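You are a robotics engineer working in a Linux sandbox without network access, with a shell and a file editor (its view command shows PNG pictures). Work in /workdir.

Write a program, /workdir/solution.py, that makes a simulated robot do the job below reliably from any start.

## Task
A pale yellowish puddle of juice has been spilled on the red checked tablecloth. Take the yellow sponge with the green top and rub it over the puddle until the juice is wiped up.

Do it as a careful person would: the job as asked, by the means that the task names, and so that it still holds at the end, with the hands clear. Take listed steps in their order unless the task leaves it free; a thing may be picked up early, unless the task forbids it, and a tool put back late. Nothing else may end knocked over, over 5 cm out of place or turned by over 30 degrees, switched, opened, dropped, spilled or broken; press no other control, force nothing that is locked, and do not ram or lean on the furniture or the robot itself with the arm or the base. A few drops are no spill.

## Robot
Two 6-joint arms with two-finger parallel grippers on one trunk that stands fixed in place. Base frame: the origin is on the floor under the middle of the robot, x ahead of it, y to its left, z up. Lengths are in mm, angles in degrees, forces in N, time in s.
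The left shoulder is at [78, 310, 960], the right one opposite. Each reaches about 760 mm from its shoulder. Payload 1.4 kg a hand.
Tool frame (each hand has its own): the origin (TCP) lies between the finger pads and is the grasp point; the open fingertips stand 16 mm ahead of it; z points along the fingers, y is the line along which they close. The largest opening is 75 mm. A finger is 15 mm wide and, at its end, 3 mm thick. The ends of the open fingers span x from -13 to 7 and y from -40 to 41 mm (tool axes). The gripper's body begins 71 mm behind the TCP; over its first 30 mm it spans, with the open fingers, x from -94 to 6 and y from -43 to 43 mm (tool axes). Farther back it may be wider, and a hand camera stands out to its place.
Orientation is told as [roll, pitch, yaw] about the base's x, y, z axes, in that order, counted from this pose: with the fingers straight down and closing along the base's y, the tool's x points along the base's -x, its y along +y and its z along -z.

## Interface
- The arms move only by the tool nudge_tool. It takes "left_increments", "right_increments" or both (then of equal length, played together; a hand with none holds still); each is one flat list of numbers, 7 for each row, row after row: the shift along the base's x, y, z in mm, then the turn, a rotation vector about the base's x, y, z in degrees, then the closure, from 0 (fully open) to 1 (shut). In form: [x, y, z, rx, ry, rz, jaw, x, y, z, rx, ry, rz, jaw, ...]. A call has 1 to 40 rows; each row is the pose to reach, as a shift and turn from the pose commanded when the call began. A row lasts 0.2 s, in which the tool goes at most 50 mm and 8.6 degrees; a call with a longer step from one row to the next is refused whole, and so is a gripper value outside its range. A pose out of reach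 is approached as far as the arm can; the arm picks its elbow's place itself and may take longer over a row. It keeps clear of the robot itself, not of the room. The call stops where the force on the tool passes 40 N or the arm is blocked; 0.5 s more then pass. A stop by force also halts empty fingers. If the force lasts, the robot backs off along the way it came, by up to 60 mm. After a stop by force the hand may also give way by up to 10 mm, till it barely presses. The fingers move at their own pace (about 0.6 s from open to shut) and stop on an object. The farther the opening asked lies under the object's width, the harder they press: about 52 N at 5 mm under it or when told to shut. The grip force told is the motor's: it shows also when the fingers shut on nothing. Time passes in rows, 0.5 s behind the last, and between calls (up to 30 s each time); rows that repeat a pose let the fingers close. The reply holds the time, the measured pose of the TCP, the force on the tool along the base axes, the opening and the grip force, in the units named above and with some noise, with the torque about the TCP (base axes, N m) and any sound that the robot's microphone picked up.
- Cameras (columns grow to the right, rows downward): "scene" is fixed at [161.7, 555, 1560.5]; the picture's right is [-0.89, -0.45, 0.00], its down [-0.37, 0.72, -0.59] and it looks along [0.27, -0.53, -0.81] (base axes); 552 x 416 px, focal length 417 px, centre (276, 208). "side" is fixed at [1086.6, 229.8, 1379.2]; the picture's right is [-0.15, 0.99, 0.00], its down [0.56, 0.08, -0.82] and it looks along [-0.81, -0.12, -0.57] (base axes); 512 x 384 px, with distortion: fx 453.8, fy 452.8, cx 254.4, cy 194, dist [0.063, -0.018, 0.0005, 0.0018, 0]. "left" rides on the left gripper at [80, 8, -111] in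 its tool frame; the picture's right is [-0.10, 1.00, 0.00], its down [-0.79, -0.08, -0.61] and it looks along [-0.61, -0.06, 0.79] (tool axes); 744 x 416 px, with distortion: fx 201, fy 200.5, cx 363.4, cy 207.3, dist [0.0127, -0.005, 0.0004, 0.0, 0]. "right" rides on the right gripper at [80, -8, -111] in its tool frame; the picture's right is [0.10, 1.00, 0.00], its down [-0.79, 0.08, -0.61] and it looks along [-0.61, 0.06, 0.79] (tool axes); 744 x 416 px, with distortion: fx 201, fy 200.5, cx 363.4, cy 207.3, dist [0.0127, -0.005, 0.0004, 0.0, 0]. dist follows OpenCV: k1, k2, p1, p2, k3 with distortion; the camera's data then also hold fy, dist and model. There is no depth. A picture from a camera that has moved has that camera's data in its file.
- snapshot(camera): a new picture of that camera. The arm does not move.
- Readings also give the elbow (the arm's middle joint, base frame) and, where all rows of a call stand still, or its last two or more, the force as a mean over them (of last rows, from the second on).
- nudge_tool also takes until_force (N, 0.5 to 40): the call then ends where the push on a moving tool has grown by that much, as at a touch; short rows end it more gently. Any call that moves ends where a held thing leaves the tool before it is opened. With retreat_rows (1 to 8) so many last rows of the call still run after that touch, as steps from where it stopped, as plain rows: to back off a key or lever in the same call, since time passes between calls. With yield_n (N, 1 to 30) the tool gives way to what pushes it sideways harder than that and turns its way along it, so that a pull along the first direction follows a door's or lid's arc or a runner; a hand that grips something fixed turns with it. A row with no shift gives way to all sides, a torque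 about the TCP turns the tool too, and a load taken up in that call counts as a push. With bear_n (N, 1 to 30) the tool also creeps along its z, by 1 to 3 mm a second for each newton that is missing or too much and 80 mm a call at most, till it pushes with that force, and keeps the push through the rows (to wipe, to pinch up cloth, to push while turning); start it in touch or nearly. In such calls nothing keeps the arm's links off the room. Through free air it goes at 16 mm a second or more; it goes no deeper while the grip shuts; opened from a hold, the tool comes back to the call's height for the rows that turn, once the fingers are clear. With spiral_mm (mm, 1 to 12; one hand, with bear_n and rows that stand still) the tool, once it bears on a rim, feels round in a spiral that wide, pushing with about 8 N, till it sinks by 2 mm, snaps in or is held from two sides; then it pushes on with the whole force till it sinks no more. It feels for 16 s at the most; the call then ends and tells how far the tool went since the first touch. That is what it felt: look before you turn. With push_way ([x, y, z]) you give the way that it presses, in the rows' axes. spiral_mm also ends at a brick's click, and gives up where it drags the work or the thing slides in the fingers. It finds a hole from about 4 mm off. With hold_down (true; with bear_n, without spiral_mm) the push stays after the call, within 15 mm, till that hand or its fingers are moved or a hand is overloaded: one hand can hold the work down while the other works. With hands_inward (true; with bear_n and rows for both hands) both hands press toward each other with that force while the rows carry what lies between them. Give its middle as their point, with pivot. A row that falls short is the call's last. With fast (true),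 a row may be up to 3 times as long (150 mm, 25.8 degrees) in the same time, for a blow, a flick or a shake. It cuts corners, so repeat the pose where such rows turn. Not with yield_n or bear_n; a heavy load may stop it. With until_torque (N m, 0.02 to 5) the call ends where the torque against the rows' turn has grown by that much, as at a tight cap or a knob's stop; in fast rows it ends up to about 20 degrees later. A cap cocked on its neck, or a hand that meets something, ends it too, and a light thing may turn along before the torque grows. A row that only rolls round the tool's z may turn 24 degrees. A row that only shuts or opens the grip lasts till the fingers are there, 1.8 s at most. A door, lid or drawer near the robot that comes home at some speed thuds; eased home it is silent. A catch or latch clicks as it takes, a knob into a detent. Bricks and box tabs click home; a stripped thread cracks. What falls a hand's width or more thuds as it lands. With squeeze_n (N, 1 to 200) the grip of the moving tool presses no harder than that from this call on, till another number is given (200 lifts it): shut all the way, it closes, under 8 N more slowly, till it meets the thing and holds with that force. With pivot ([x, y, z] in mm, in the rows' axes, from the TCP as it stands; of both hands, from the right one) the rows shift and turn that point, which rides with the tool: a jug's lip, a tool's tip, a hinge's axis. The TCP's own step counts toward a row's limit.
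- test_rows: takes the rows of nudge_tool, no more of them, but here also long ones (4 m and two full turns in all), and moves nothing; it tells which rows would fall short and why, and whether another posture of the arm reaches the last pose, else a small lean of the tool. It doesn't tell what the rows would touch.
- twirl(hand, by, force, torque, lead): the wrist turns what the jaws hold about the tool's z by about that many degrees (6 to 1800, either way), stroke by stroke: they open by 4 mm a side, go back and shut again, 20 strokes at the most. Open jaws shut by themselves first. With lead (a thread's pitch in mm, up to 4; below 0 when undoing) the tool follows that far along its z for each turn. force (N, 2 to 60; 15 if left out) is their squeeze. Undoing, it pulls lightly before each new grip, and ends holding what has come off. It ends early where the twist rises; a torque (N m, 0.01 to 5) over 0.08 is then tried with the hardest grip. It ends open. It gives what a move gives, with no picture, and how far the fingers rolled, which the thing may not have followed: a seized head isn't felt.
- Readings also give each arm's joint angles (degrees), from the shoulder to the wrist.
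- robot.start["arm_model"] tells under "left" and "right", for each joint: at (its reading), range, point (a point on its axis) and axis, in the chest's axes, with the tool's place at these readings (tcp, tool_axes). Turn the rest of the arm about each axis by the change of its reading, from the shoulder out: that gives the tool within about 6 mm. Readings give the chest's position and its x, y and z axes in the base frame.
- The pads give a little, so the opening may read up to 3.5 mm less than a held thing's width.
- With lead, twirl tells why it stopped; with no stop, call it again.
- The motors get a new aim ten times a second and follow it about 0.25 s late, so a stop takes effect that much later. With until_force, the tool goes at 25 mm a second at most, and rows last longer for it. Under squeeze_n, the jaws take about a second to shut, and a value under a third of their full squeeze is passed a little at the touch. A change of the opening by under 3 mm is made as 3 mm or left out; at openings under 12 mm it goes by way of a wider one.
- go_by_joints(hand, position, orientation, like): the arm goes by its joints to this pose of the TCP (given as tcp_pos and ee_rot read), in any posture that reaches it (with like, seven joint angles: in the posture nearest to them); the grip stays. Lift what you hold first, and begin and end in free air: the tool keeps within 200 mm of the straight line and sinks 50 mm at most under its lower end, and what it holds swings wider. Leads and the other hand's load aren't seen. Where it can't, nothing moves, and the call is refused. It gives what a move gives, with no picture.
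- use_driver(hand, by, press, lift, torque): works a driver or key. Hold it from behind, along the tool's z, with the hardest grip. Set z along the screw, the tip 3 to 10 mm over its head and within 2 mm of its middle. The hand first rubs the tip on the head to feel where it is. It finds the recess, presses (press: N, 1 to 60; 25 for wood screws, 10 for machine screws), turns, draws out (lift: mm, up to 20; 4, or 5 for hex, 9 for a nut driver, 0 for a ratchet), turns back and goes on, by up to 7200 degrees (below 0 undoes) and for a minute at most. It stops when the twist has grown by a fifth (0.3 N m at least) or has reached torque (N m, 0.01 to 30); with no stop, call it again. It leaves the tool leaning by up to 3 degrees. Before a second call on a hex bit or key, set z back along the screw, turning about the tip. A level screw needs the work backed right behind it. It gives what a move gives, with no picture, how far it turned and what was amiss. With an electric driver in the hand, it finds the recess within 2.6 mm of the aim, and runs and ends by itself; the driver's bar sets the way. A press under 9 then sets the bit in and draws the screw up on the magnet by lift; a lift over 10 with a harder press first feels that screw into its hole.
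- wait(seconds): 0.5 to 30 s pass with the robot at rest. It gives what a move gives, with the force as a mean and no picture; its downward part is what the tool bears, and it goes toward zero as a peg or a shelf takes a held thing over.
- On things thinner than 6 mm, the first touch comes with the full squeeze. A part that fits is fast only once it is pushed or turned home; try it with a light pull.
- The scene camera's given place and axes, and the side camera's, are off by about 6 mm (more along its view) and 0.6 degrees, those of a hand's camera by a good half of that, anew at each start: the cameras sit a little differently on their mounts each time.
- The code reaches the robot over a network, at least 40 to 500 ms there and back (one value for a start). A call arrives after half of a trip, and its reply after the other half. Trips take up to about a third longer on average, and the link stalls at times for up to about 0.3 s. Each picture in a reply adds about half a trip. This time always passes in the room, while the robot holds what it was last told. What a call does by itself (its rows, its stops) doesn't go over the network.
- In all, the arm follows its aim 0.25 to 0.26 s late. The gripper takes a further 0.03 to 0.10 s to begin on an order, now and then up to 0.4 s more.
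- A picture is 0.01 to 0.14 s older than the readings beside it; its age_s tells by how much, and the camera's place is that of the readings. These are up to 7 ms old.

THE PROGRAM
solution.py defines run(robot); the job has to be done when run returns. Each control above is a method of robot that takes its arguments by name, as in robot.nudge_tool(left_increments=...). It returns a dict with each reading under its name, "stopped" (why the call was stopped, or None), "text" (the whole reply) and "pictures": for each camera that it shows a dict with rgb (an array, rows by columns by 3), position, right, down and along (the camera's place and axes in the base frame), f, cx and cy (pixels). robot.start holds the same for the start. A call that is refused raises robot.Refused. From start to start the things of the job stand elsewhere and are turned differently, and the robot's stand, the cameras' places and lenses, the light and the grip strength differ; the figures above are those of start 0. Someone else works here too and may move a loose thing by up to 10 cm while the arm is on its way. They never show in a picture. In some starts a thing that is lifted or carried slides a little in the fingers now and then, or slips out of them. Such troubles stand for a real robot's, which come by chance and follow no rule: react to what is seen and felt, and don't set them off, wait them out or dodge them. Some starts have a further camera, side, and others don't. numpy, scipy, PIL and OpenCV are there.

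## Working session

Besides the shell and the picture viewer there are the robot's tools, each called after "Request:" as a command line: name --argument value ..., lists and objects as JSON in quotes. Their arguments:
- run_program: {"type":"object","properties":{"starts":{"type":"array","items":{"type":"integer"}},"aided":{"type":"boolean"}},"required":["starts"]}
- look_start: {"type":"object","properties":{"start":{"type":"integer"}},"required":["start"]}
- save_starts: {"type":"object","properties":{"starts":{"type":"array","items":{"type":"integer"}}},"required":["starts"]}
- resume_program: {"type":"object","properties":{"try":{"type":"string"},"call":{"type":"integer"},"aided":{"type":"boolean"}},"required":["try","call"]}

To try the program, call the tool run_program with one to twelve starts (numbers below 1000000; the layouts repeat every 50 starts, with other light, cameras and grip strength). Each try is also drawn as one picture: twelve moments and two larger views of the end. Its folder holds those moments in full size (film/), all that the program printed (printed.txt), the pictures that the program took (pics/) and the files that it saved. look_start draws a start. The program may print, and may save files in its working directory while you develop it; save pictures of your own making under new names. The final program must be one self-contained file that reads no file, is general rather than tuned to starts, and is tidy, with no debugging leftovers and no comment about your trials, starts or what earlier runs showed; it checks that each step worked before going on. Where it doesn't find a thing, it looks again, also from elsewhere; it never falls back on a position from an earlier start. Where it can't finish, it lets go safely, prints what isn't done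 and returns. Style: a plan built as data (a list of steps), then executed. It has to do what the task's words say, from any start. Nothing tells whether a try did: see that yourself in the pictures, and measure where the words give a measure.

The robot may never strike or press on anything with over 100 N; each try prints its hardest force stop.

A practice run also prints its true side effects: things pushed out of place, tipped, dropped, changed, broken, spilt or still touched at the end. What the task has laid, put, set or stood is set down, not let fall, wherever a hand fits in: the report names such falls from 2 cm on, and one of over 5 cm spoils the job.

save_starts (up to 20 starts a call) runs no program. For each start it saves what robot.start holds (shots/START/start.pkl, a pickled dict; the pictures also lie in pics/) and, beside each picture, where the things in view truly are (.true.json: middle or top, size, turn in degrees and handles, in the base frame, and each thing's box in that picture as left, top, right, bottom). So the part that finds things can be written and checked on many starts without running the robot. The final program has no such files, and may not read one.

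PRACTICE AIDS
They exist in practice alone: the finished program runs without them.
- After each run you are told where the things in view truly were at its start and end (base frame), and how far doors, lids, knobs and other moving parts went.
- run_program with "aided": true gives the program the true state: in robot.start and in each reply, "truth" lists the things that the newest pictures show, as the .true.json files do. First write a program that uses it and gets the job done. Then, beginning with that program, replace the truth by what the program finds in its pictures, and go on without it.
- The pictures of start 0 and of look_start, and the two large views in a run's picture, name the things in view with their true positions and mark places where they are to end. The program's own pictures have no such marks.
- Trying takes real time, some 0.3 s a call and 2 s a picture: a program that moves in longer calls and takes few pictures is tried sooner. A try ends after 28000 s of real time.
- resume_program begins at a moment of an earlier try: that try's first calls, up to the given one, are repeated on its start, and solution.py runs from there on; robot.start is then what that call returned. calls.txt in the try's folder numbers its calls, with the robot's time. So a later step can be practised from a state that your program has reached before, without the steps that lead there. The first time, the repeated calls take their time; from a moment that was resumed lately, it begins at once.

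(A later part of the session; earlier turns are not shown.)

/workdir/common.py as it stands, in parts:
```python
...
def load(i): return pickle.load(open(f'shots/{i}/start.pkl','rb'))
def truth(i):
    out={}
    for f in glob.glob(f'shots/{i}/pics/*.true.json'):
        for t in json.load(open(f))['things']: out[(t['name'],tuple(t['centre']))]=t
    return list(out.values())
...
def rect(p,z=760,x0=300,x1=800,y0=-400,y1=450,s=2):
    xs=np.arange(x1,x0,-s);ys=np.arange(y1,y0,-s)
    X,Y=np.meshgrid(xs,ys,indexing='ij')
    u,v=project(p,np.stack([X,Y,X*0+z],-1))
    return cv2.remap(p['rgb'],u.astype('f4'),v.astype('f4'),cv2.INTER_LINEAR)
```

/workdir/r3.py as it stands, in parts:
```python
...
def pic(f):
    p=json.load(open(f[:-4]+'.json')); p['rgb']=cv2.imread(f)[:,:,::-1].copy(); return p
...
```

```bash
cd /workdir && cat mm.py r3.py common.py; ls runs/007_start0 runs/007_start0/pics; cat runs/007_start15/printed.txt
```

```text
import sys,glob,cv2,numpy as np
d=sys.argv[1]; pat=sys.argv[2]; n=int(sys.argv[3]); sc=float(sys.argv[4]) if len(sys.argv)>4 else 1
fs=sorted(f for p in pat.split(',') for f in glob.glob(f'{d}/pics/*{p}.png'))
if len(sys.argv)>5: fs=eval('fs['+sys.argv[5]+']')
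ims=[]
for f in fs:
    im=cv2.imread(f); im=cv2.resize(im,None,fx=sc,fy=sc); cv2.putText(im,f.split('/')[-1],(5,15),0,.5,(0,255,255),1); ims.append(im)
H=max(i.shape[0] for i in ims);W=max(i.shape[1] for i in ims)
ims=[np.pad(i,((0,H-i.shape[0]),(0,W-i.shape[1]),(0,0))) for i in ims]
while len(ims)%n: ims.append(ims[0]*0)
cv2.imwrite('/workdir/m.png',np.vstack([np.hstack(ims[k:k+n]) for k in range(0,len(ims),n)]))
from common import *
import sys,os
def pic(f):
    p=json.load(open(f[:-4]+'.json')); p['rgb']=cv2.imread(f)[:,:,::-1].copy(); return p
if __name__=='__main__':
    d=sys.argv[1]; cx,cy=float(sys.argv[2]),float(sys.argv[3]); a=[];b=[]
    for n in sys.argv[4:]:
        f=glob.glob(f'{d}/pics/{n}*.png')[0]
        im=rect(pic(f),x0=cx-120,x1=cx+120,y0=cy-120,y1=cy+120,s=.75)
        g=im.astype('f4')+3; y=np.log(g[...,1]/g[...,2]); m=np.median(y[im.sum(2)>0])
        a.append(im[:,:,::-1]); b.append(cv2.applyColorMap(np.clip(100+(y-m)*500,0,255).astype('u1'),cv2.COLORMAP_JET))
    cv2.imwrite('m.png',np.vstack([np.hstack(a),np.hstack(b)]))
import pickle,json,glob,numpy as np,cv2
def load(i): return pickle.load(open(f'shots/{i}/start.pkl','rb'))
def truth(i):
    out={}
    for f in glob.glob(f'shots/{i}/pics/*.true.json'):
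        for t in json.load(open(f))['things']: out[(t['name'],tuple(t['centre']))]=t
    return list(out.values())
def project(p,X):
    X=np.asarray(X,float)-np.asarray(p['position'])
    z=X@np.asarray(p['along']); zz=np.maximum(z,1e-3)
    x=X@np.asarray(p['right'])/zz; y=X@np.asarray(p['down'])/zz
    r2=x*x+y*y
    if p.get('dist') is not None:
        k1,k2,p1,p2,k3=p['dist']
        k=1+k1*r2+k2*r2**2+k3*r2**3
        x,y=x*k+2*p1*x*y+p2*(r2+2*x*x),y*k+p1*(r2+2*y*y)+2*p2*x*y
    u=x*p['f']+p['cx']; v=y*p.get('fy',p['f'])+p['cy']
    bad=(z<10)|(r2>5)
    return np.where(bad,-1e3,u),np.where(bad,-1e3,v)
def rect(p,z=760,x0=300,x1=800,y0=-400,y1=450,s=2):
    xs=np.arange(x1,x0,-s);ys=np.arange(y1,y0,-s)
    X,Y=np.meshgrid(xs,ys,indexing='ij')
    u,v=project(p,np.stack([X,Y,X*0+z],-1))
    return cv2.remap(p['rgb'],u.astype('f4'),v.astype('f4'),cv2.INTER_LINEAR)
runs/007_start0:
calls.txt
film
film.png
pics
printed.txt
solution.py

runs/007_start0/pics:
000_left.json
000_left.png
000_right.json
000_right.png
000_scene.json
000_scene.png
000_side.json
000_side.png
002_scene.json
002_scene.png
004_right.json
004_right.png
007_right.json
007_right.png
009_right.json
009_right.png
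014_right.json
014_right.png
016_right.json
016_right.png
022_right.json
022_right.png
023_scene.json
023_scene.png
027_right.json
027_right.png
031_right.json
031_right.png
032_scene.json
032_scene.png
033_side.json
033_side.png
PARAM 36 20 7
puddle [ 493.27637232 -107.31646778  760.        ]
Grasp(hand='right', yaw=np.float64(2.576973849593088), tilt=25, roll=np.float64(0.0), back=0)
look [424.8  52.6 884.7] [445.4  60.8 794.3] [449.7  62.4 792. ] 2.8 [-0.8  1.1] 0.51
look [443.1  63.6 839.8] [446.7  60.2 794.7] [450.4  61.  792. ] 2.4 [-0.9  0.9] 0.41
look [449.7  64.2 825.5] [446.5  60.3 794.3] [449.6  60.9 792. ] 2.3 [-0.8  0.9] 0.4
aim [446.2  60.7 783. ] at [446.6  59.7 781.5]
closed [446.9, 59.6, 779.0] [0.5, -25.9, 2.7] F [-1.4, -1.2, 1.5] grip 41.9 8.6
Traceback (most recent call last):
  File "solution.py", line 494, in run
    rig.shift(h,60*UP); st('lift'); rig.look(h)
    ~~~~~~~~~^^^^^^^^^
  File "solution.py", line 397, in shift
    self.play(hand, [[*vector, 0, 0, 0]], step)
    ~~~~~~~~~^^^^^^^^^^^^^^^^^^^^^^^^^^^^^^^^^^
  File "solution.py", line 393, in play
    raise Setback(f"the {hand} arm {self.readings['stopped']}")
<run_path>.Setback: the right arm stopped in row 3 (right hand): the held thing left the tool; the commanded pose is now the measured one
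```

```bash
cd /workdir && python3 mm.py runs/007_start0 right,scene,side 4 0.65 2: && cat runs/007_start0/printed.txt; for s in 3 6 8 16; do echo == $s; cat runs/007_start$s/printed.txt; done
```

```text
PARAM 36 0 7
puddle [ 540.02838605 -162.27980535  760.        ]
Grasp(hand='right', yaw=np.float64(54.25091345206016), tilt=25, roll=np.float64(-0.0), back=0)
look [504.4 -30.8 886.5] [519.    4.5 789.7] [524.    5.7 792. ] 53.2 [-1.1  3.2] 0.32
look [519.5   3.4 837.8] [520.2   4.8 791.4] [522.5   5.  792. ] 53.1 [-0.9  3.2] 0.33
look [524.2   5.2 825.3] [520.8   4.9 791.3] [521.9   4.6 792. ] 53.0 [-0.8  3. ] 0.29
aim [519.9   1.8 783. ] at [519.6   2.7 783.9]
closed [521.4, 3.1, 785.9] [-0.7, -26.4, 53.1] F [0.1, -0.8, 1.3] grip 38.0 7.1
lift [518.8, 1.5, 832.4] [-0.2, -25.3, 53.0] F [-0.7, 0.8, -2.8] grip 35.5 7.8
down [514.0, -76.0, 786.9] [0.1, -26.8, 15.9] F [-0.8, 0.3, 2.4] grip 35.5 7.8
press [513.9, -76.1, 786.9] [0.1, -26.8, 15.9] F [-0.3, 0.3, 2.3] grip 35.5 8.1
stroke [530.0, -116.9, 783.3] [3.2, -27.4, 15.5] F [3.6, 4.4, 1.0] grip 35.5 8.3
stroke [547.3, -176.7, 782.8] [3.0, -27.6, 15.6] F [1.6, 4.3, 1.1] grip 35.5 8.0
stroke [562.8, -245.5, 784.9] [0.9, -27.1, 15.7] F [-7.3, 1.3, 2.4] grip 35.5 7.4
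off [481.7, -331.9, 864.9] [-0.1, -25.5, 15.5] F [6.3, 0.6, -0.7] grip 35.5 8.1
== 3
PARAM 36 10 7
puddle [ 479.76036446 -102.84373576  760.        ]
Grasp(hand='right', yaw=np.float64(11.570947272870967), tilt=30, roll=np.float64(0.0), back=0)
look [402.4 131.2 884. ] [445.5 151.8 805. ] [456.1 153.4 792. ] 11.1 [ 1.6 -1.6] 0.59
look [435.1 149.5 852.3] [445.9 151.  804. ] [458.3 153.  792. ] 10.6 [ 1.4 -1.7] 0.42
look [438.6 148.  845.3] [445.8 151.2 804.1] [459.2 153.7 792. ] 10.6 [ 1.5 -1.7] 0.42
aim [455.2 153.  783. ] at [454.2 152.5 786.9]
closed [455.5, 154.7, 787.4] [0.6, -31.2, 11.3] F [-1.2, 0.7, 2.9] grip 37.4 10.6
lift [455.1, 154.1, 788.6] [0.4, -31.1, 11.3] F [1.1, 2.0, 0.7] grip 37.4 10.3
down [437.8, -22.8, 788.2] [0.3, -31.3, 25.4] F [0.7, 0.7, 3.3] grip 37.4 8.7
press [439.7, -22.5, 783.6] [0.5, -31.7, 25.2] F [-0.6, -0.5, 6.4] grip 37.4 9.9
stroke [449.5, -41.1, 784.6] [8.0, -32.0, 25.0] F [-0.5, 7.5, 4.0] grip 36.6 7.3
stroke [488.6, -115.5, 782.8] [3.4, -32.8, 25.1] F [-2.8, 1.4, 3.0] grip 37.4 9.1
stroke [510.6, -167.3, 782.2] [4.0, -32.7, 25.2] F [-6.5, 2.4, 3.8] grip 37.0 8.4
off [434.2, -265.9, 869.2] [0.1, -30.5, 25.2] F [5.3, 2.5, -0.7] grip 37.4 9.0
== 6
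PARAM 28 10 7
puddle [545.19983949 -50.65168539 760.        ]
Grasp(hand='right', yaw=np.float64(60.118984592354536), tilt=25, roll=np.float64(-0.0), back=0)
look [437.6  23.7 884.5] [452.2  45.  790.5] [456.2  51.4 792. ] 60.3 [-3.5  2.2] 0.46
look [456.4  47.7 837.6] [454.   47.6 792.4] [455.9  50.5 792. ] 60.5 [-3.2  2.1] 0.35
look [458.2  52.3 826.7] [454.1  47.7 792.2] [455.4  49.5 792. ] 60.4 [-3.2  2.2] 0.34
aim [453.7  46.6 783. ] at [453.2  46.9 782.8]
closed [454.5, 48.9, 782.7] [-0.4, -26.2, 61.1] F [-0.3, 0.8, 2.6] grip 29.0 12.6
lift [448.5, 42.4, 824.0] [0.5, -24.1, 60.7] F [-2.8, -2.3, -2.4] grip 28.8 11.5
down [503.3, 28.6, 787.5] [-0.1, -25.5, 26.9] F [1.3, 0.7, 2.3] grip 28.8 11.7
press [504.3, 29.4, 783.7] [0.0, -25.9, 26.8] F [0.1, -0.6, 4.6] grip 28.8 11.7
stroke [516.5, 11.1, 780.3] [5.8, -26.5, 26.9] F [1.8, 7.5, 3.0] grip 28.8 11.2
stroke [551.6, -44.7, 779.5] [4.9, -27.4, 26.7] F [-3.0, 3.9, 2.3] grip 28.8 11.5
stroke [582.8, -110.5, 780.7] [2.7, -27.3, 26.8] F [-9.0, 1.1, 3.4] grip 28.8 12.1
off [500.2, -215.5, 860.0] [-0.1, -23.6, 26.4] F [6.1, 1.9, -0.3] grip 28.8 12.1
== 8
PARAM 44 10 7
puddle [ 507.51203398 -156.29447853  760.        ]
Grasp(hand='right', yaw=np.float64(-0.8938827470454953), tilt=30, roll=np.float64(0.0), back=0)
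look [482.3  62.5 886.1] [498.7  70.8 793.1] [503.9  71.5 792. ] 0.1 [-0.3  2.1] 0.53
look [497.6  73.4 837.3] [501.5  69.5 793.3] [504.5  69.9 792. ] -0.1 [-0.5  1.6] 0.53
look [501.4  74.3 823.4] [502.3  68.5 793. ] [504.6  68.8 792. ] -0.3 [-0.5  1.4] 0.47
aim [500.6  68.8 783. ] at [499.8  67.2 785.3]
closed [502.4, 69.0, 784.5] [-0.1, -30.7, 0.0] F [-1.5, -0.5, 2.2] grip 42.3 7.9
lift [500.0, 68.4, 831.0] [-1.3, -29.7, 0.8] F [-5.2, -6.2, -2.8] grip 43.3 6.4
down [478.0, -71.6, 785.5] [0.7, -31.8, 17.8] F [0.3, 1.6, 2.4] grip 43.3 6.6
press [479.5, -70.8, 781.3] [0.7, -32.3, 17.8] F [-2.6, -0.3, 5.8] grip 43.3 7.5
stroke [493.6, -101.0, 779.4] [6.2, -33.2, 17.7] F [1.7, 5.5, 2.8] grip 43.3 6.6
stroke [515.6, -159.9, 779.3] [5.2, -34.0, 17.9] F [-5.8, 3.7, 3.3] grip 43.3 6.9
stroke [534.4, -225.0, 781.2] [3.6, -33.7, 18.0] F [-5.7, 3.4, 2.9] grip 43.3 6.7
off [451.2, -326.0, 865.1] [0.3, -30.8, 17.8] F [4.8, 0.3, -1.2] grip 43.3 6.8
== 16
PARAM 36 10 11
puddle [ 534.68151448 -156.26726058  760.        ]
Grasp(hand='right', yaw=np.float64(-12.06604414878575), tilt=25, roll=np.float64(0.0), back=0)
look [449.6  15.6 888.1] [468.6  21.1 794.4] [474.4  20.8 792. ] -14.0 [0.1 1.8] 0.44
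look [469.7  26.8 843.6] [470.5  20.8 794.6] [474.7  20.1 792. ] -14.7 [-0.   1.6] 0.31
look [474.5  23.3 828.7] [470.8  21.1 794.4] [474.4  20.4 792. ] -14.7 [0.1 1.5] 0.37
aim [471.1  21.2 787. ] at [471.6  21.1 786.7]
closed [472.5, 21.2, 787.3] [0.1, -25.6, -15.1] F [-2.4, -2.4, 1.3] grip 34.4 9.7
lift [467.4, 17.6, 828.9] [-1.2, -24.7, -14.9] F [-1.9, -2.4, -2.2] grip 36.8 7.6
down [507.4, -70.2, 788.0] [0.7, -26.6, 16.7] F [-1.5, -0.6, 2.5] grip 36.8 8.1
press [508.3, -69.6, 784.7] [0.8, -27.1, 16.7] F [-1.6, -0.8, 4.9] grip 37.2 8.3
stroke [519.1, -92.2, 781.1] [6.9, -27.8, 16.9] F [1.5, 7.2, 1.8] grip 37.2 8.2
stroke [542.0, -151.6, 781.1] [6.1, -28.7, 16.8] F [-2.0, 5.6, 2.3] grip 37.2 7.8
stroke [560.6, -221.9, 782.7] [3.6, -28.4, 16.9] F [-7.3, 3.1, 3.0] grip 36.8 8.2
off [477.6, -324.5, 863.7] [0.3, -25.2, 16.7] F [4.5, -0.4, -1.1] grip 36.8 7.8
```

View /workdir/m.png

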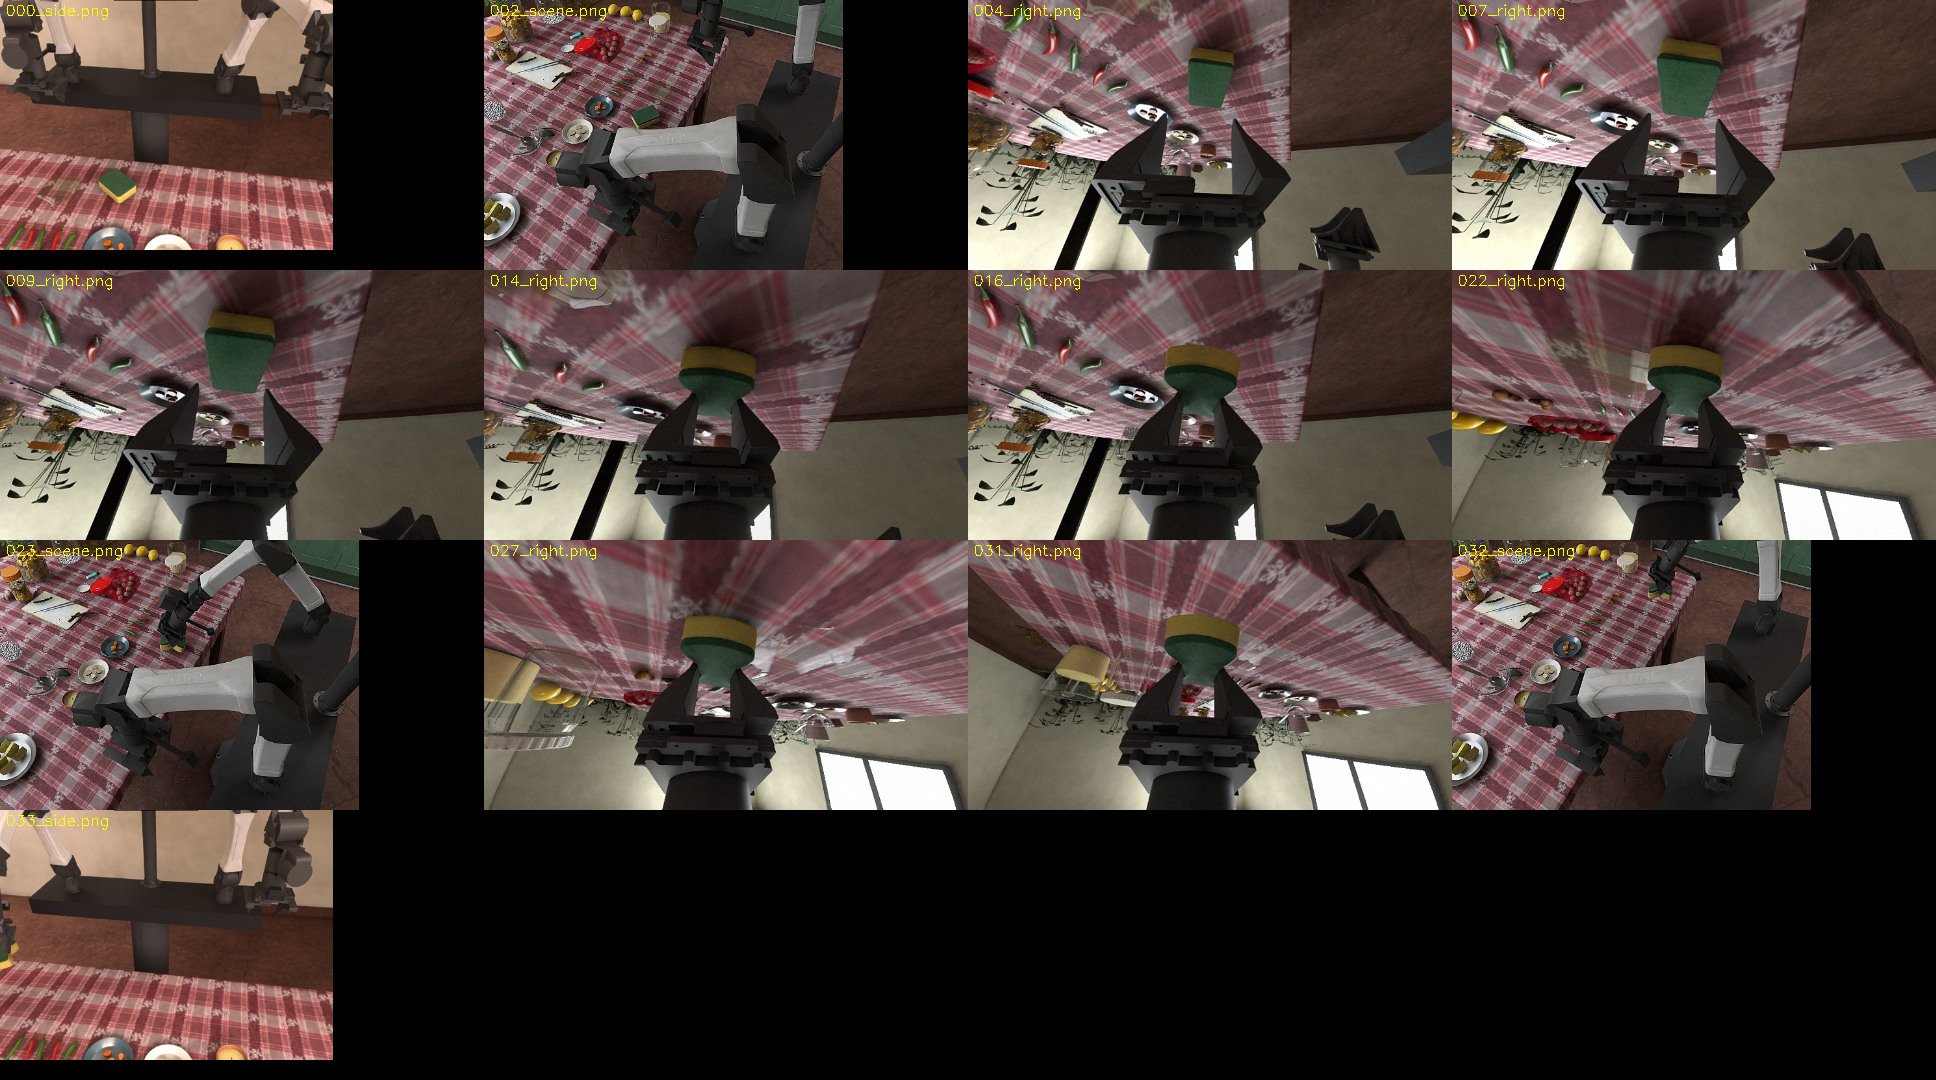

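```bash
cd /workdir && cat > r4.py <<'E'
from r3 import *
rows=[]
for s,(cx,cy) in {0:(540,-162),3:(480,-103),6:(545,-50),8:(507,-156),16:(535,-156)}.items():
    d=f'runs/007_start{s}'; a=[]
    for n in ['000_scene','032_scene','000_side','033_side']:
        fs=glob.glob(f'{d}/pics/{n}*.png')
        if not fs: a+= [np.zeros((240,240,3),'u1')]*2; continue
        im=rect(pic(fs[0]),x0=cx-120,x1=cx+120,y0=cy-120,y1=cy+120,s=1)
        g=im.astype('f4')+3; y=np.log(g[...,1]/g[...,2]); m=np.median(y[im.sum(2)>0])
        a+=[im[:,:,::-1],cv2.applyColorMap(np.clip(100+(y-m)*500,0,255).astype('u1'),cv2.COLORMAP_JET)]
    rows.append(np.hstack(a))
cv2.imwrite('m.png',np.vstack(rows))
E
python3 r4.py; cat runs/007_start15/calls.txt
```

```text
1 2.0 s nudge_tool
2 2.2 s snapshot
3 5.3 s nudge_tool
4 5.5 s snapshot
5 8.1 s nudge_tool
6 8.2 s snapshot
7 9.6 s nudge_tool
8 9.8 s snapshot
9 11.8 s nudge_tool
10 12.8 s nudge_tool
11 14.6 s nudge_tool
12 14.8 s snapshot
13 16.4 s nudge_tool
```

View /workdir/m.png

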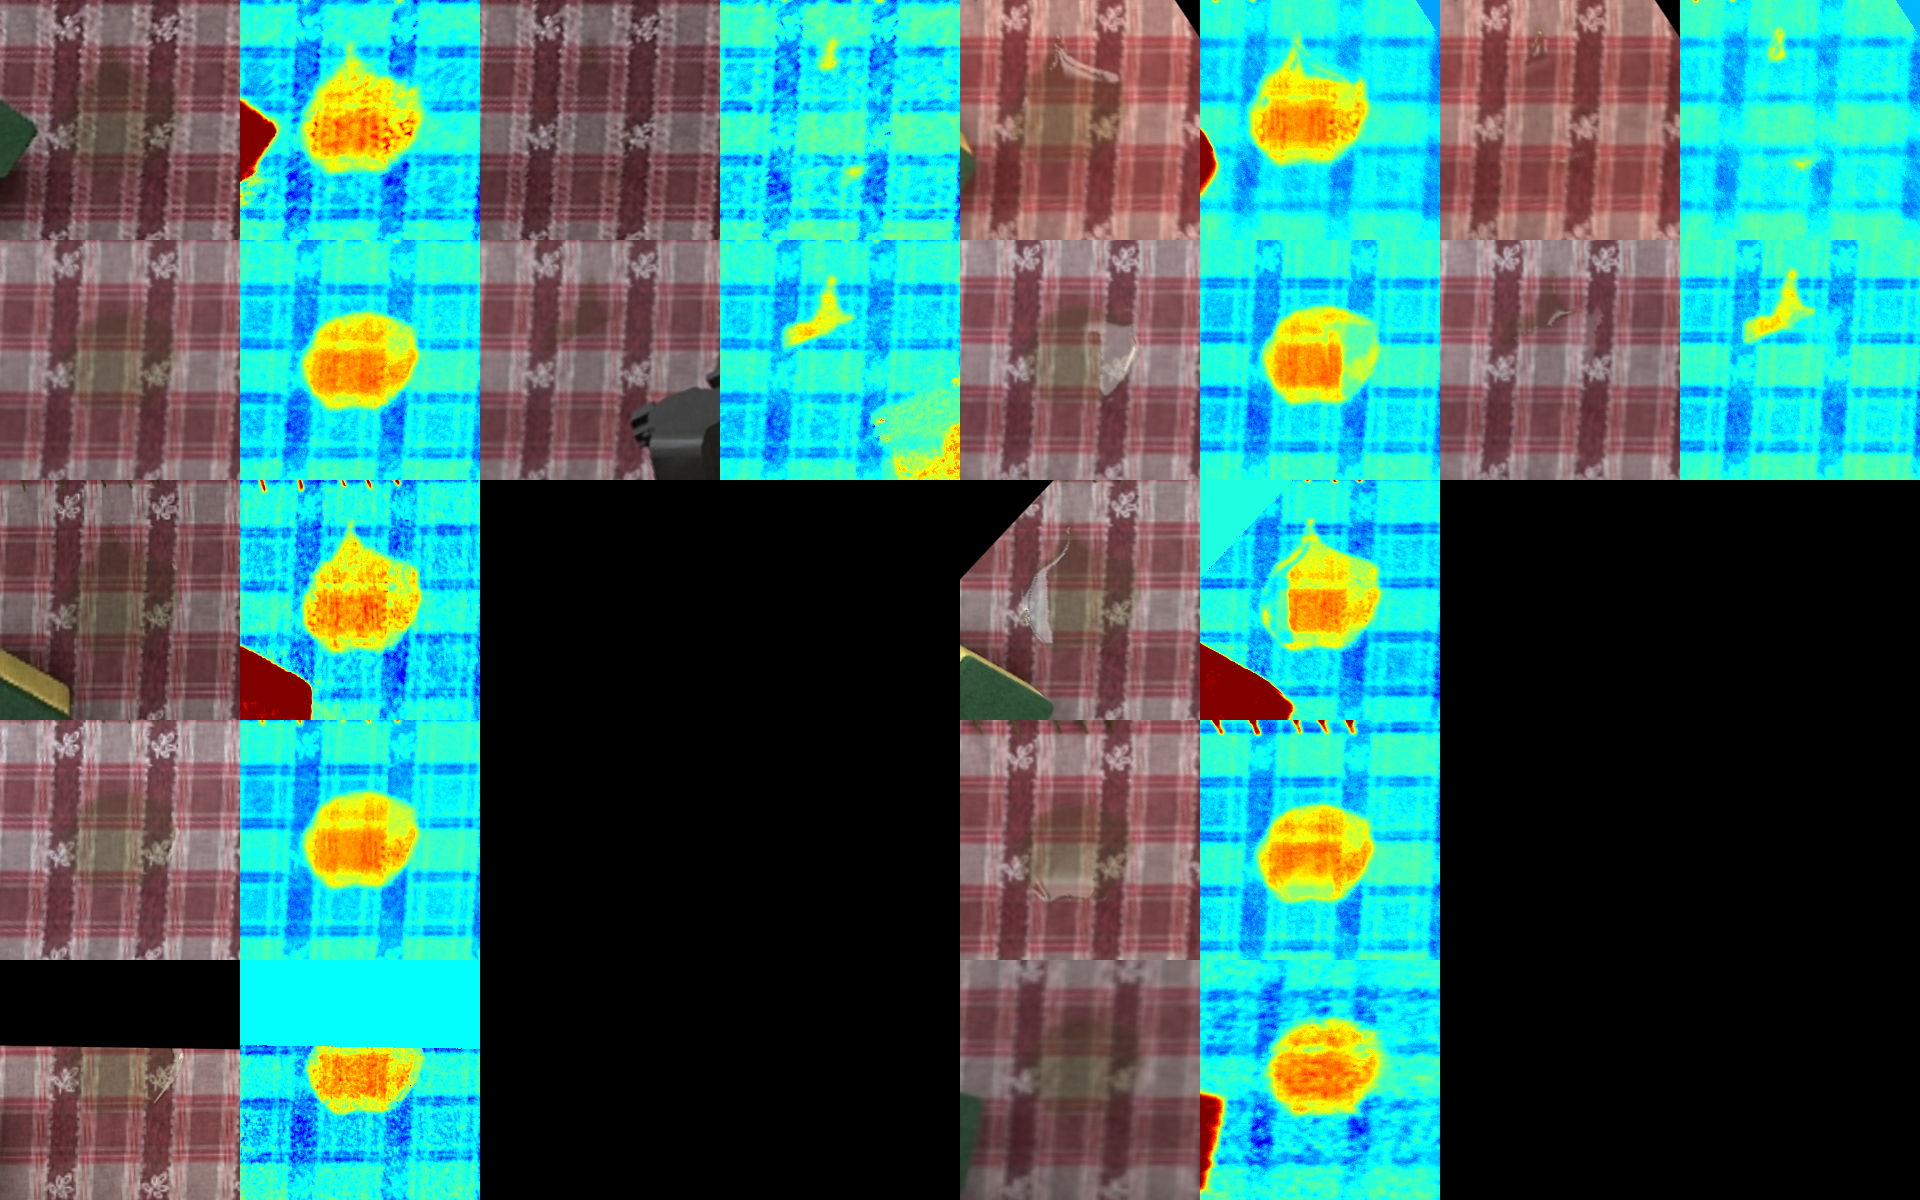

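View /workdir/runs/007_start15/film.png

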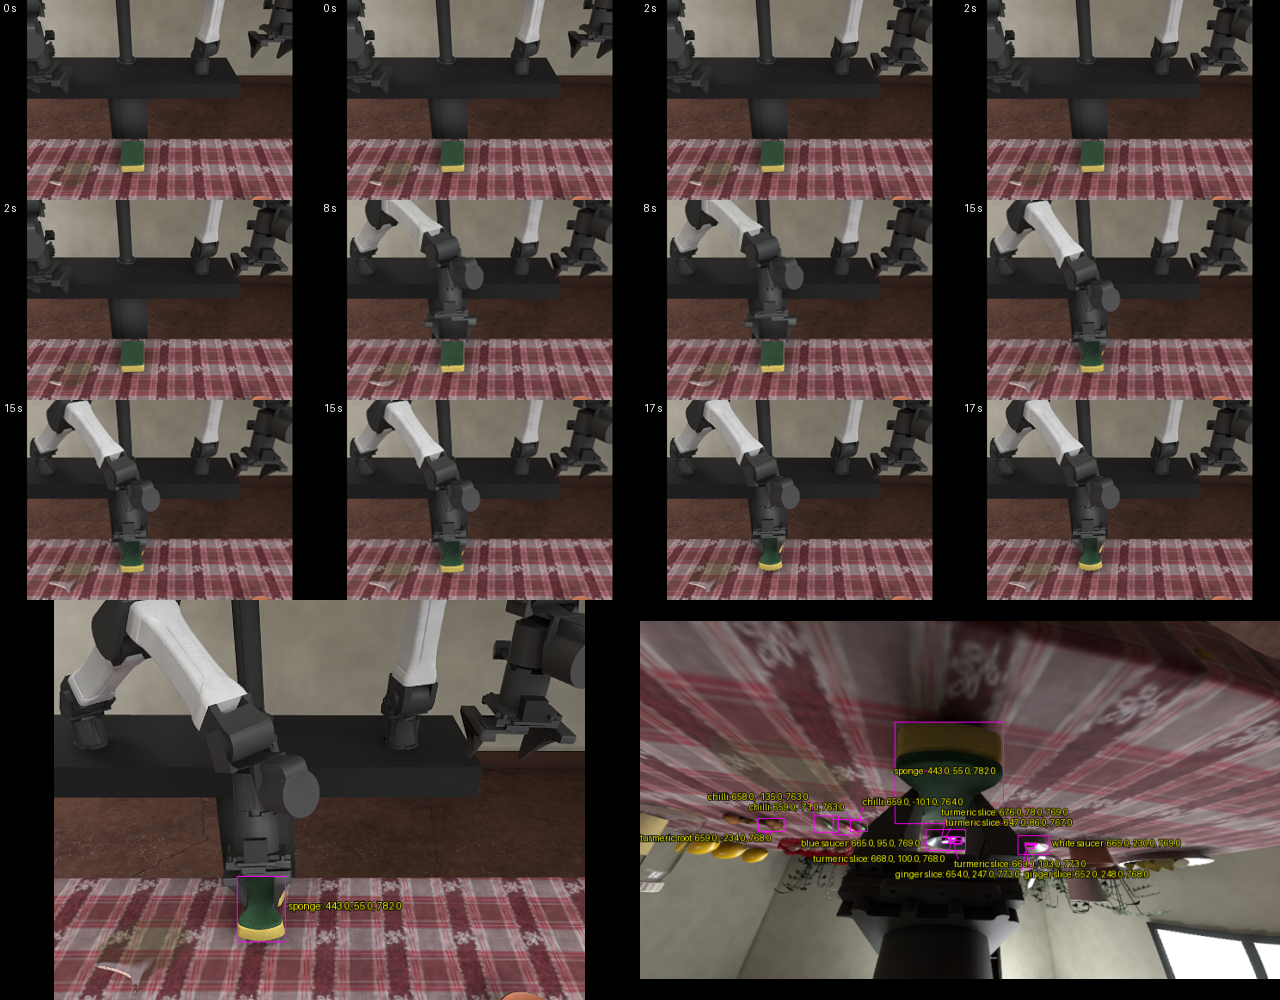

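```bash
cd /workdir && cat t2.py t5.py; python3 t2.py 2>&1 | head -130
```

```text
from common import load,truth
import sol,time,sys
from sol import *
def tru(i):
    sp=[t for t in truth(i) if t['name']=='sponge'][0]; c=np.array(sp['corners'])[:,:2]
    e=[c[1]-c[0],c[2]-c[1]]; e=max(e,key=np.linalg.norm); return np.array(sp['centre']),bearing(e)
if __name__=='__main__':
  for i in range(30):
    s=load(i); c,yaw=tru(i); print(i,end=' ')
    for h,p in s['pictures'].items():
        v=View(p,read_pose(s,h) if h in('left','right') else None)
        if v.tool: v.position=v.position+v.tool[1]@mount_offset([v])
        f=find_sponges(v)
        print(f'| {h}',*[f'{(x.top-c-[0,0,16]).round().astype(int)} {wrap(x.yaw-yaw,180):.0f} m{x.misfit:.1f}'+(f' l{x.lean.round(0)}' if v.tool else '') for x in f],end=' ')
    print()
from t2 import *
class FR: pass
for i in range(30):
    r=FR(); r.start=load(i); rig=Rig(r); c,yaw=tru(i); top=c+[0,0,16]; t=time.time()
    print(i,c[:2],round(wrap(yaw,180)),*[(lambda g: g and f'{h} yaw {g.yaw:.0f} t{g.tilt} r{g.roll} b{g.back}')(best_grasp(rig,h,top,yaw)) for h in PARK],round(time.time()-t,1),sep=' | ')
a=rig.arms['right']
for t in (0,10,20,25,30,35,40):
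    print(t,max(d for d in range(400,700,5) if a.reaches(np.array([60,-300,783])+d*heading(20),tool_axes(20,t))),max(d for d in range(400,700,5) if a.reaches(np.array([60,-300,833])+d*heading(20),tool_axes(20,t))),min(d for d in range(200,700,5) if a.reaches(np.array([60,-300,783])+d*heading(20),tool_axes(20,t))))
0 | scene [ -3 -14  -3] -0 m1.5 | right [-22 -54  31] 89 m0.5 l[10. -3.] | left [ 12  -3 -10] -2 m1.0 l[1. 1.] | side [-6 -3 -9] -1 m2.2 
1 | scene [17 10  3] 0 m0.6 | right [ 0  2 -8] -1 m0.7 l[-2.  3.] [   6 -715   74] -12 m4.3 l[ -1. -14.] | left [ 0 -5 -2] 1 m0.5 l[-2. -2.] | side [-1  2  6] -1 m0.7 
2 | scene [-4  3 -3] 0 m0.6 | right [-11  31   8] 3 m0.6 l[4. 1.] | left [-3 -3  1] 1 m0.6 l[-0.  1.] | side [ 2  9 -6] 1 m1.5 
3 | scene [-13   0  -2] -0 m1.4 | right [13  7 -5] 0 m0.8 l[-0. -2.] | left [32 12  1] 7 m0.8 l[ 1. -1.] | side [-5 -2  1] -0 m0.7 
4 | scene [-4  4  0] 1 m0.4 | right | left [  8   8 -11] 0 m0.6 l[5. 2.] | side [-1  4 -5] 1 m1.6 
5 | scene [-1  5  3] -1 m0.5 | right | left [19 -9 -5] 3 m0.5 l[-2. -1.] | side [13  8 -7] -1 m2.7 
6 | scene [ 0 -4  1] -1 m1.3 | right [-33 -58  49] -86 m0.4 l[11. -1.] | left [ 11 -27  15] 1 m0.5 l[-3. -3.] | side [3 1 0] 0 m0.5 
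7 | scene [-3 -5  7] -0 m0.8 | right | left | side [7 0 2] 1 m1.1 
8 | scene [13 -7 -2] 0 m0.8 | right [ -1  18 -12] 1 m0.7 l[0. 1.] | left [ 12 -19  -9] -0 m0.8 l[-2. -2.] | side [ 1  0 -1] 1 m0.6 
9 | scene [ 1 -7  0] 0 m0.5 [-265 -899    1] -82 m15.8 | right [-25  33  -3] 6 m1.0 l[1. 4.] | left [-33  56  24] 83 m0.5 l[-7.  5.] | side [-7  2 -5] 0 m1.6 
10 | scene [ 7 15 -6] 0 m1.0 | right [ -1   3 -36] 1 m1.2 l[-2.  2.] | left [  0  -3 -12] -1 m0.8 l[1. 2.] | side [-4 -3 -2] -0 m0.7 
11 | scene [ 4 -4 -2] -0 m0.9 | right | left [ 15  12 -11] 4 m0.9 l[ 0. -1.] [   5 -531   33] 22 m13.0 l[ 15. -28.] | side [ 4 -1 -2] 1 m0.6 
12 | scene [ 6 -2 -5] -0 m0.6 | right [ 2 42 -1] 0 m0.7 l[ 1. -0.] | left [  2   3 -25] -2 m0.7 l[3. 3.] [-119 -735   27] -85 m11.5 l[ 8. -1.] | side [ 12 -10  -4] -0 m0.6 
13 | scene [-7 -6 -4] 1 m1.1 | right [29 15  3] -4 m0.9 l[-1. -4.] | left [ 6 -7 -2] 2 m0.6 l[-1. -0.] | side [-1 -2  0] 1 m0.4 
14 | scene [-8 -2 -6] 0 m0.6 | right | left [ 10 -44   4] -5 m0.8 l[-4. -1.] | side [ 4  6 -4] -1 m0.7 
15 | scene [ 6 -7  1] -0 m0.4 | right [  0   2 -10] 0 m0.5 l[-1.  1.] | left [  1  -6 -31] -0 m0.9 l[3. 0.] | side [ -3 -10  -4] 0 m0.9 
16 | scene [  6 -11   1] 1 m0.6 | right [-58 -64  74] 79 m0.6 l[-30.   5.] | left [-49  -9  67] -88 m0.5 l[ -3. -14.] [-101 -563    2] -64 m1.0 l[  0. -10.] | side [ 5 -8 -1] 1 m0.9 
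17 | scene [-5  4 -1] 0 m0.9 | right [ 3 29 -7] 2 m0.8 l[ 2. -0.] | left [  2 -15 -21] -3 m1.0 l[1. 0.] | side [-7  5 -4] -0 m1.5 
18 | scene [-8 14  3] -1 m0.6 | right [ 9 29 -7] -0 m0.8 l[1. 1.] | left | side [-1 -1 -3] 0 m1.6 
19 | scene [15  3  7] 2 m0.9 | right [ 8 27  8] 2 m0.9 l[ 2. -2.] | left [ 31  -7 -28] 2 m1.0 l[1. 3.] | side [-11   1  -4] 0 m1.9 
20 | scene [-5 -1 -7] -1 m1.5 | right | left [ -4   4 -34] 1 m0.8 l[6. 4.] | side [ 0 11 -6] 0 m1.2 
21 | scene [ 3 -9  1] -1 m0.7 | right [-13   1 -16] 0 m0.9 l[-2.  4.] | left [-38   8  -7] -6 m0.8 l[6. 2.] | side [ 1 -3 -4] -0 m1.6 
22 | scene [ 0 -1  0] 2 m0.7 | right [-2 24 22] 0 m0.7 l[ 3. -2.] | left [-26 -12 -14] -1 m1.0 l[1. 4.] [  62 -638    8] -43 m1.6 l[-7. -7.] | side [-1  2  1] 0 m1.1 
23 | scene [ 1 -1  3] 1 m0.6 | right | left [33  1 -5] 2 m0.8 l[-0. -3.] [-289 -551   67] -48 m1.2 l[ -4. -11.] | side [-2  2 -1] -0 m0.7 
24 | scene [-25  -1  -3] -0 m1.1 | right | left | side [ 0 -7 -4] -1 m1.0 
25 | scene [ 4 -1 -5] 0 m0.9 | right | left | side [-3 -3 -3] 0 m1.0 
26 | scene [ -4 -11   8] 1 m1.4 | right [10 28 17] 0 m0.5 l[ 4. -2.] | left [ -5  25 -22] 2 m0.6 l[2. 6.] | side [ 0  2 -1] 0 m0.8 
27 | scene [  0 -10   3] 1 m0.6 | right | left [-213 -274   18] -24 m6.9 l[-15.   0.] | side [ 0  4 -4] 0 m1.3 
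28 | scene [-9 -4  0] -1 m0.6 | right | left [10 -2 -2] 3 m0.7 l[1. 2.] | side [ 2 -3  3] 0 m0.8 
29 | scene [ 2 -4  3] -1 m0.6 | right [-21 -27  -9] -1 m0.7 l[-5.  7.] | left [  8 -24  -1] -1 m0.7 l[-4. -2.] | side [-7 -2 -2] -0 m1.0 
```

```bash
cd /workdir && python3 - <<'E'
import cv2,numpy as np,glob
ims=[]
for s in (3,6,8,16):
    fs=sorted(glob.glob(f'runs/007_start{s}/pics/*right.png'))
    ims.append(np.hstack([cv2.imread(f)[40:300,210:530] for f in fs[3:9]]))
cv2.imwrite('m.png',np.vstack(ims))
E
```

```text
(no output)
```

View /workdir/m.png

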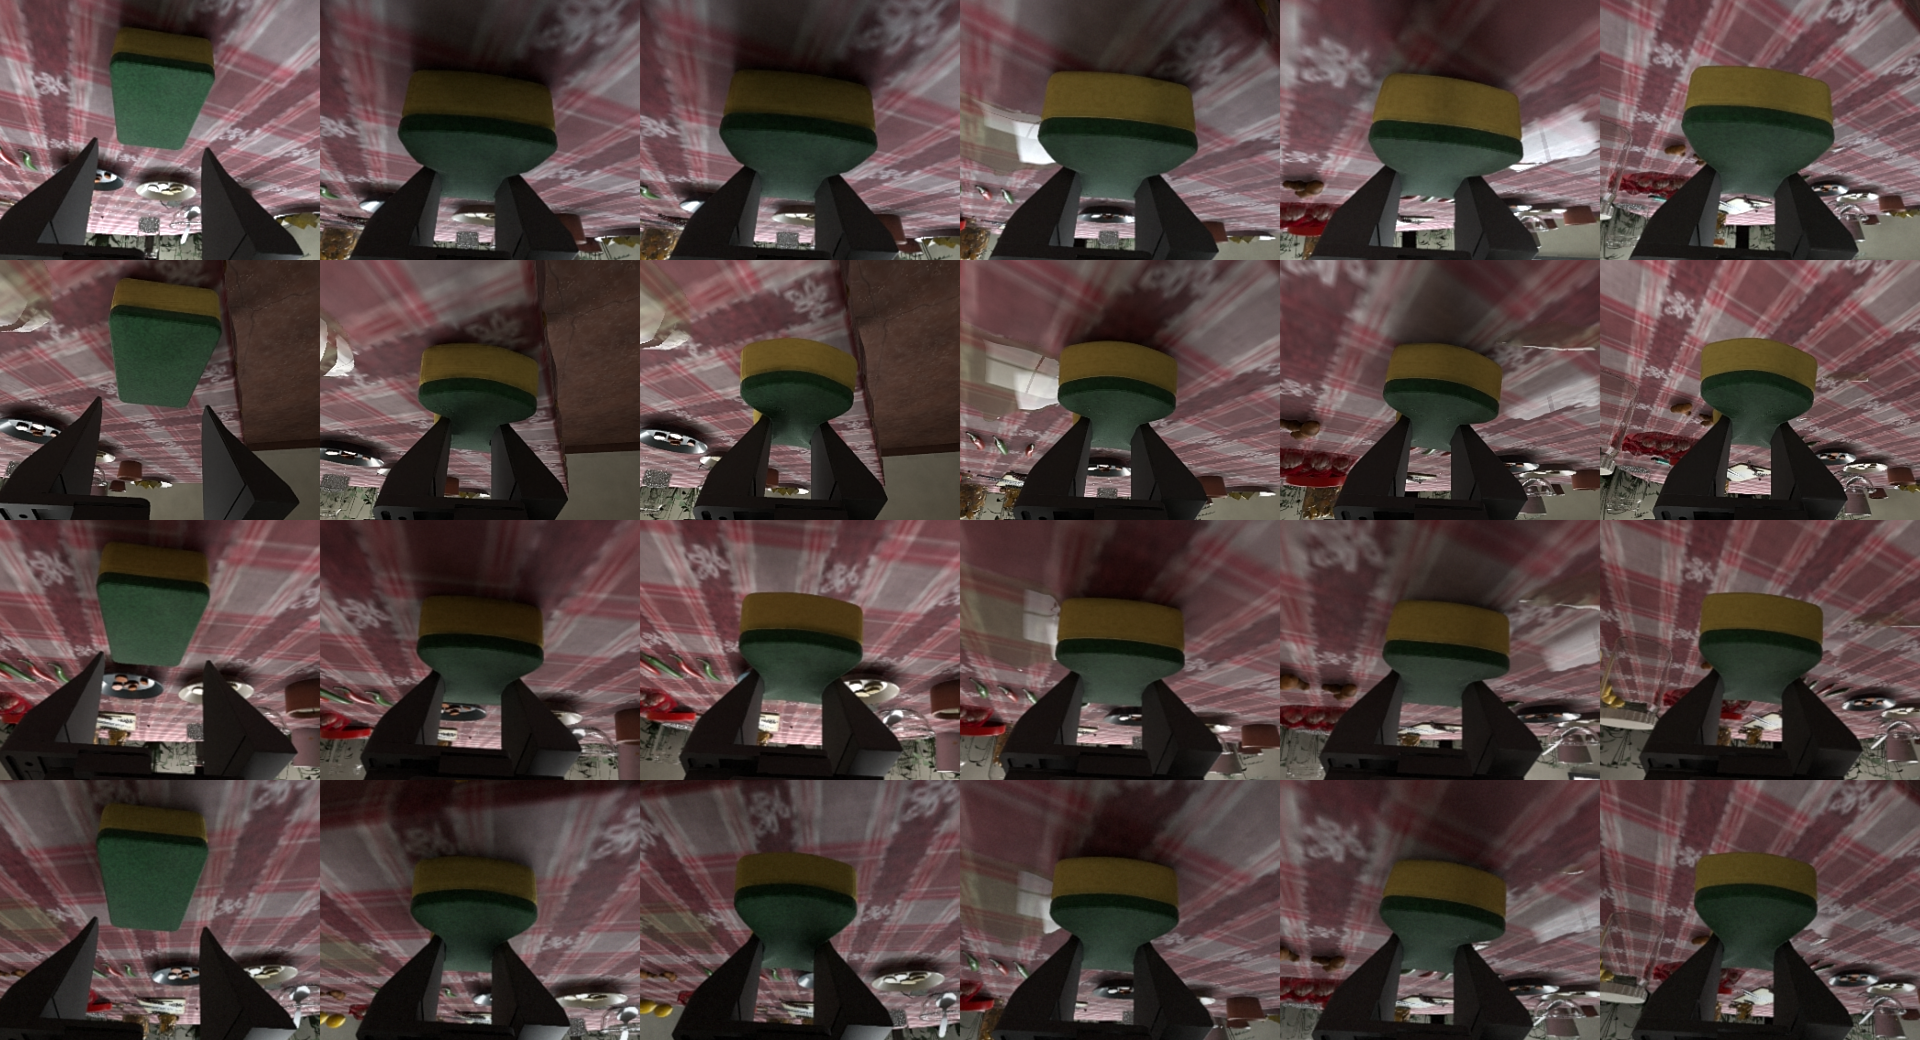

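```bash
cd /workdir && python3 - <<'E'
from t2 import *
for i in range(30):
    s=load(i); T=truth(i); sp=[t for t in T if t['name']=='sponge'][0]
    tall=[(t['name'],t['centre'][:2],round(t['centre'][2]+t['size'][2]/2)) for t in T if t['centre'][2]+t['size'][2]/2>830 and t['centre'][0]<800 and 'table' not in t['name']]
    print(i,s['left_tcp_pos'],s['right_tcp_pos'],sp['size'],list(s['pictures']),tall)
E
python3 t5.py
```

```text
0 | [524.  10.] | 55 | left yaw 55 t10 r-8.0 b0 | right yaw 55 t20 r-0.0 b0 | 0.6
1 | [409. 221.] | -49 | left yaw -49 t10 r0.0 b0 | None | 2.2
2 | [435. 190.] | 13 | left yaw 13 t10 r-0.0 b0 | right yaw 13 t40 r0.0 b0 | 0.2
3 | [448. 139.] | 12 | left yaw 12 t10 r-0.0 b0 | right yaw 12 t30 r0.0 b0 | 0.0
4 | [565.  98.] | 18 | left yaw 18 t20 r-0.0 b0 | right yaw 18 t40 r0.0 b0 | 0.3
5 | [619.  44.] | -10 | left yaw -10 t35 r-0.0 b0 | right yaw -10 t40 r12.0 b8 | 1.0
6 | [453.  57.] | 61 | left yaw -119 t10 r0.0 b0 | right yaw 61 t20 r-0.0 b0 | 0.0
7 | [642.  13.] | 4 | left yaw 4 t40 r-8.0 b0 | right yaw 4 t40 r8.0 b8 | 1.0
8 | [502.  71.] | -1 | left yaw -1 t10 r-0.0 b0 | right yaw -1 t30 r0.0 b0 | 0.1
9 | [544. 246.] | -77 | left yaw -77 t10 r0.0 b0 | None | 1.3
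10 | [529. 271.] | 55 | left yaw 55 t10 r-0.0 b0 | None | 1.4
11 | [531.  77.] | -51 | left yaw -51 t20 r0.0 b0 | None | 2.8
12 | [547. 277.] | -1 | left yaw -1 t10 r-0.0 b0 | None | 1.5
13 | [483. 146.] | -27 | left yaw -27 t10 r0.0 b0 | right yaw -27 t40 r16.0 b0 | 2.1
14 | [565.  71.] | -59 | left yaw -59 t20 r0.0 b0 | None | 2.8
15 | [447.  61.] | 3 | left yaw 3 t10 r-0.0 b0 | right yaw 3 t20 r0.0 b0 | 0.0
16 | [471.  23.] | -13 | left yaw -13 t10 r-0.0 b0 | right yaw -13 t20 r0.0 b0 | 0.0
17 | [532. 196.] | 74 | left yaw 74 t10 r-0.0 b0 | None | 1.3
18 | [501. 273.] | 57 | left yaw 57 t10 r-0.0 b0 | None | 1.5
19 | [457.  66.] | 63 | left yaw -117 t10 r0.0 b0 | right yaw 63 t20 r-0.0 b0 | 0.0
20 | [589. 217.] | 48 | left yaw 48 t20 r-0.0 b0 | None | 1.4
21 | [461. 384.] | 55 | left yaw 55 t10 r-0.0 b0 | None | 1.1
22 | [445. 164.] | -24 | left yaw -24 t10 r0.0 b0 | right yaw -24 t25 r16.0 b0 | 2.0
23 | [608. 171.] | -27 | left yaw -27 t20 r0.0 b0 | None | 0.9
24 | [629. 237.] | 65 | left yaw 65 t40 r-4.0 b0 | None | 1.2
25 | [635. 302.] | 1 | left yaw 1 t25 r-0.0 b0 | None | 1.4
26 | [436. 122.] | -83 | left yaw -83 t10 r0.0 b0 | right yaw 97 t30 r-0.0 b0 | 0.1
27 | [608. -22.] | 21 | left yaw 21 t40 r-12.0 b0 | right yaw 21 t35 r0.0 b0 | 1.1
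28 | [515. 243.] | 34 | left yaw 34 t10 r-0.0 b0 | None | 0.9
29 | [554. 194.] | -42 | left yaw -42 t10 r0.0 b0 | None | 2.6
0 480 475 200
10 525 515 200
20 565 555 200
25 585 580 200
30 610 600 200
35 630 625 225
40 650 640 250Traceback (most recent call last):
  File "<stdin>", line 4, in <module>
KeyError: 'size'
```

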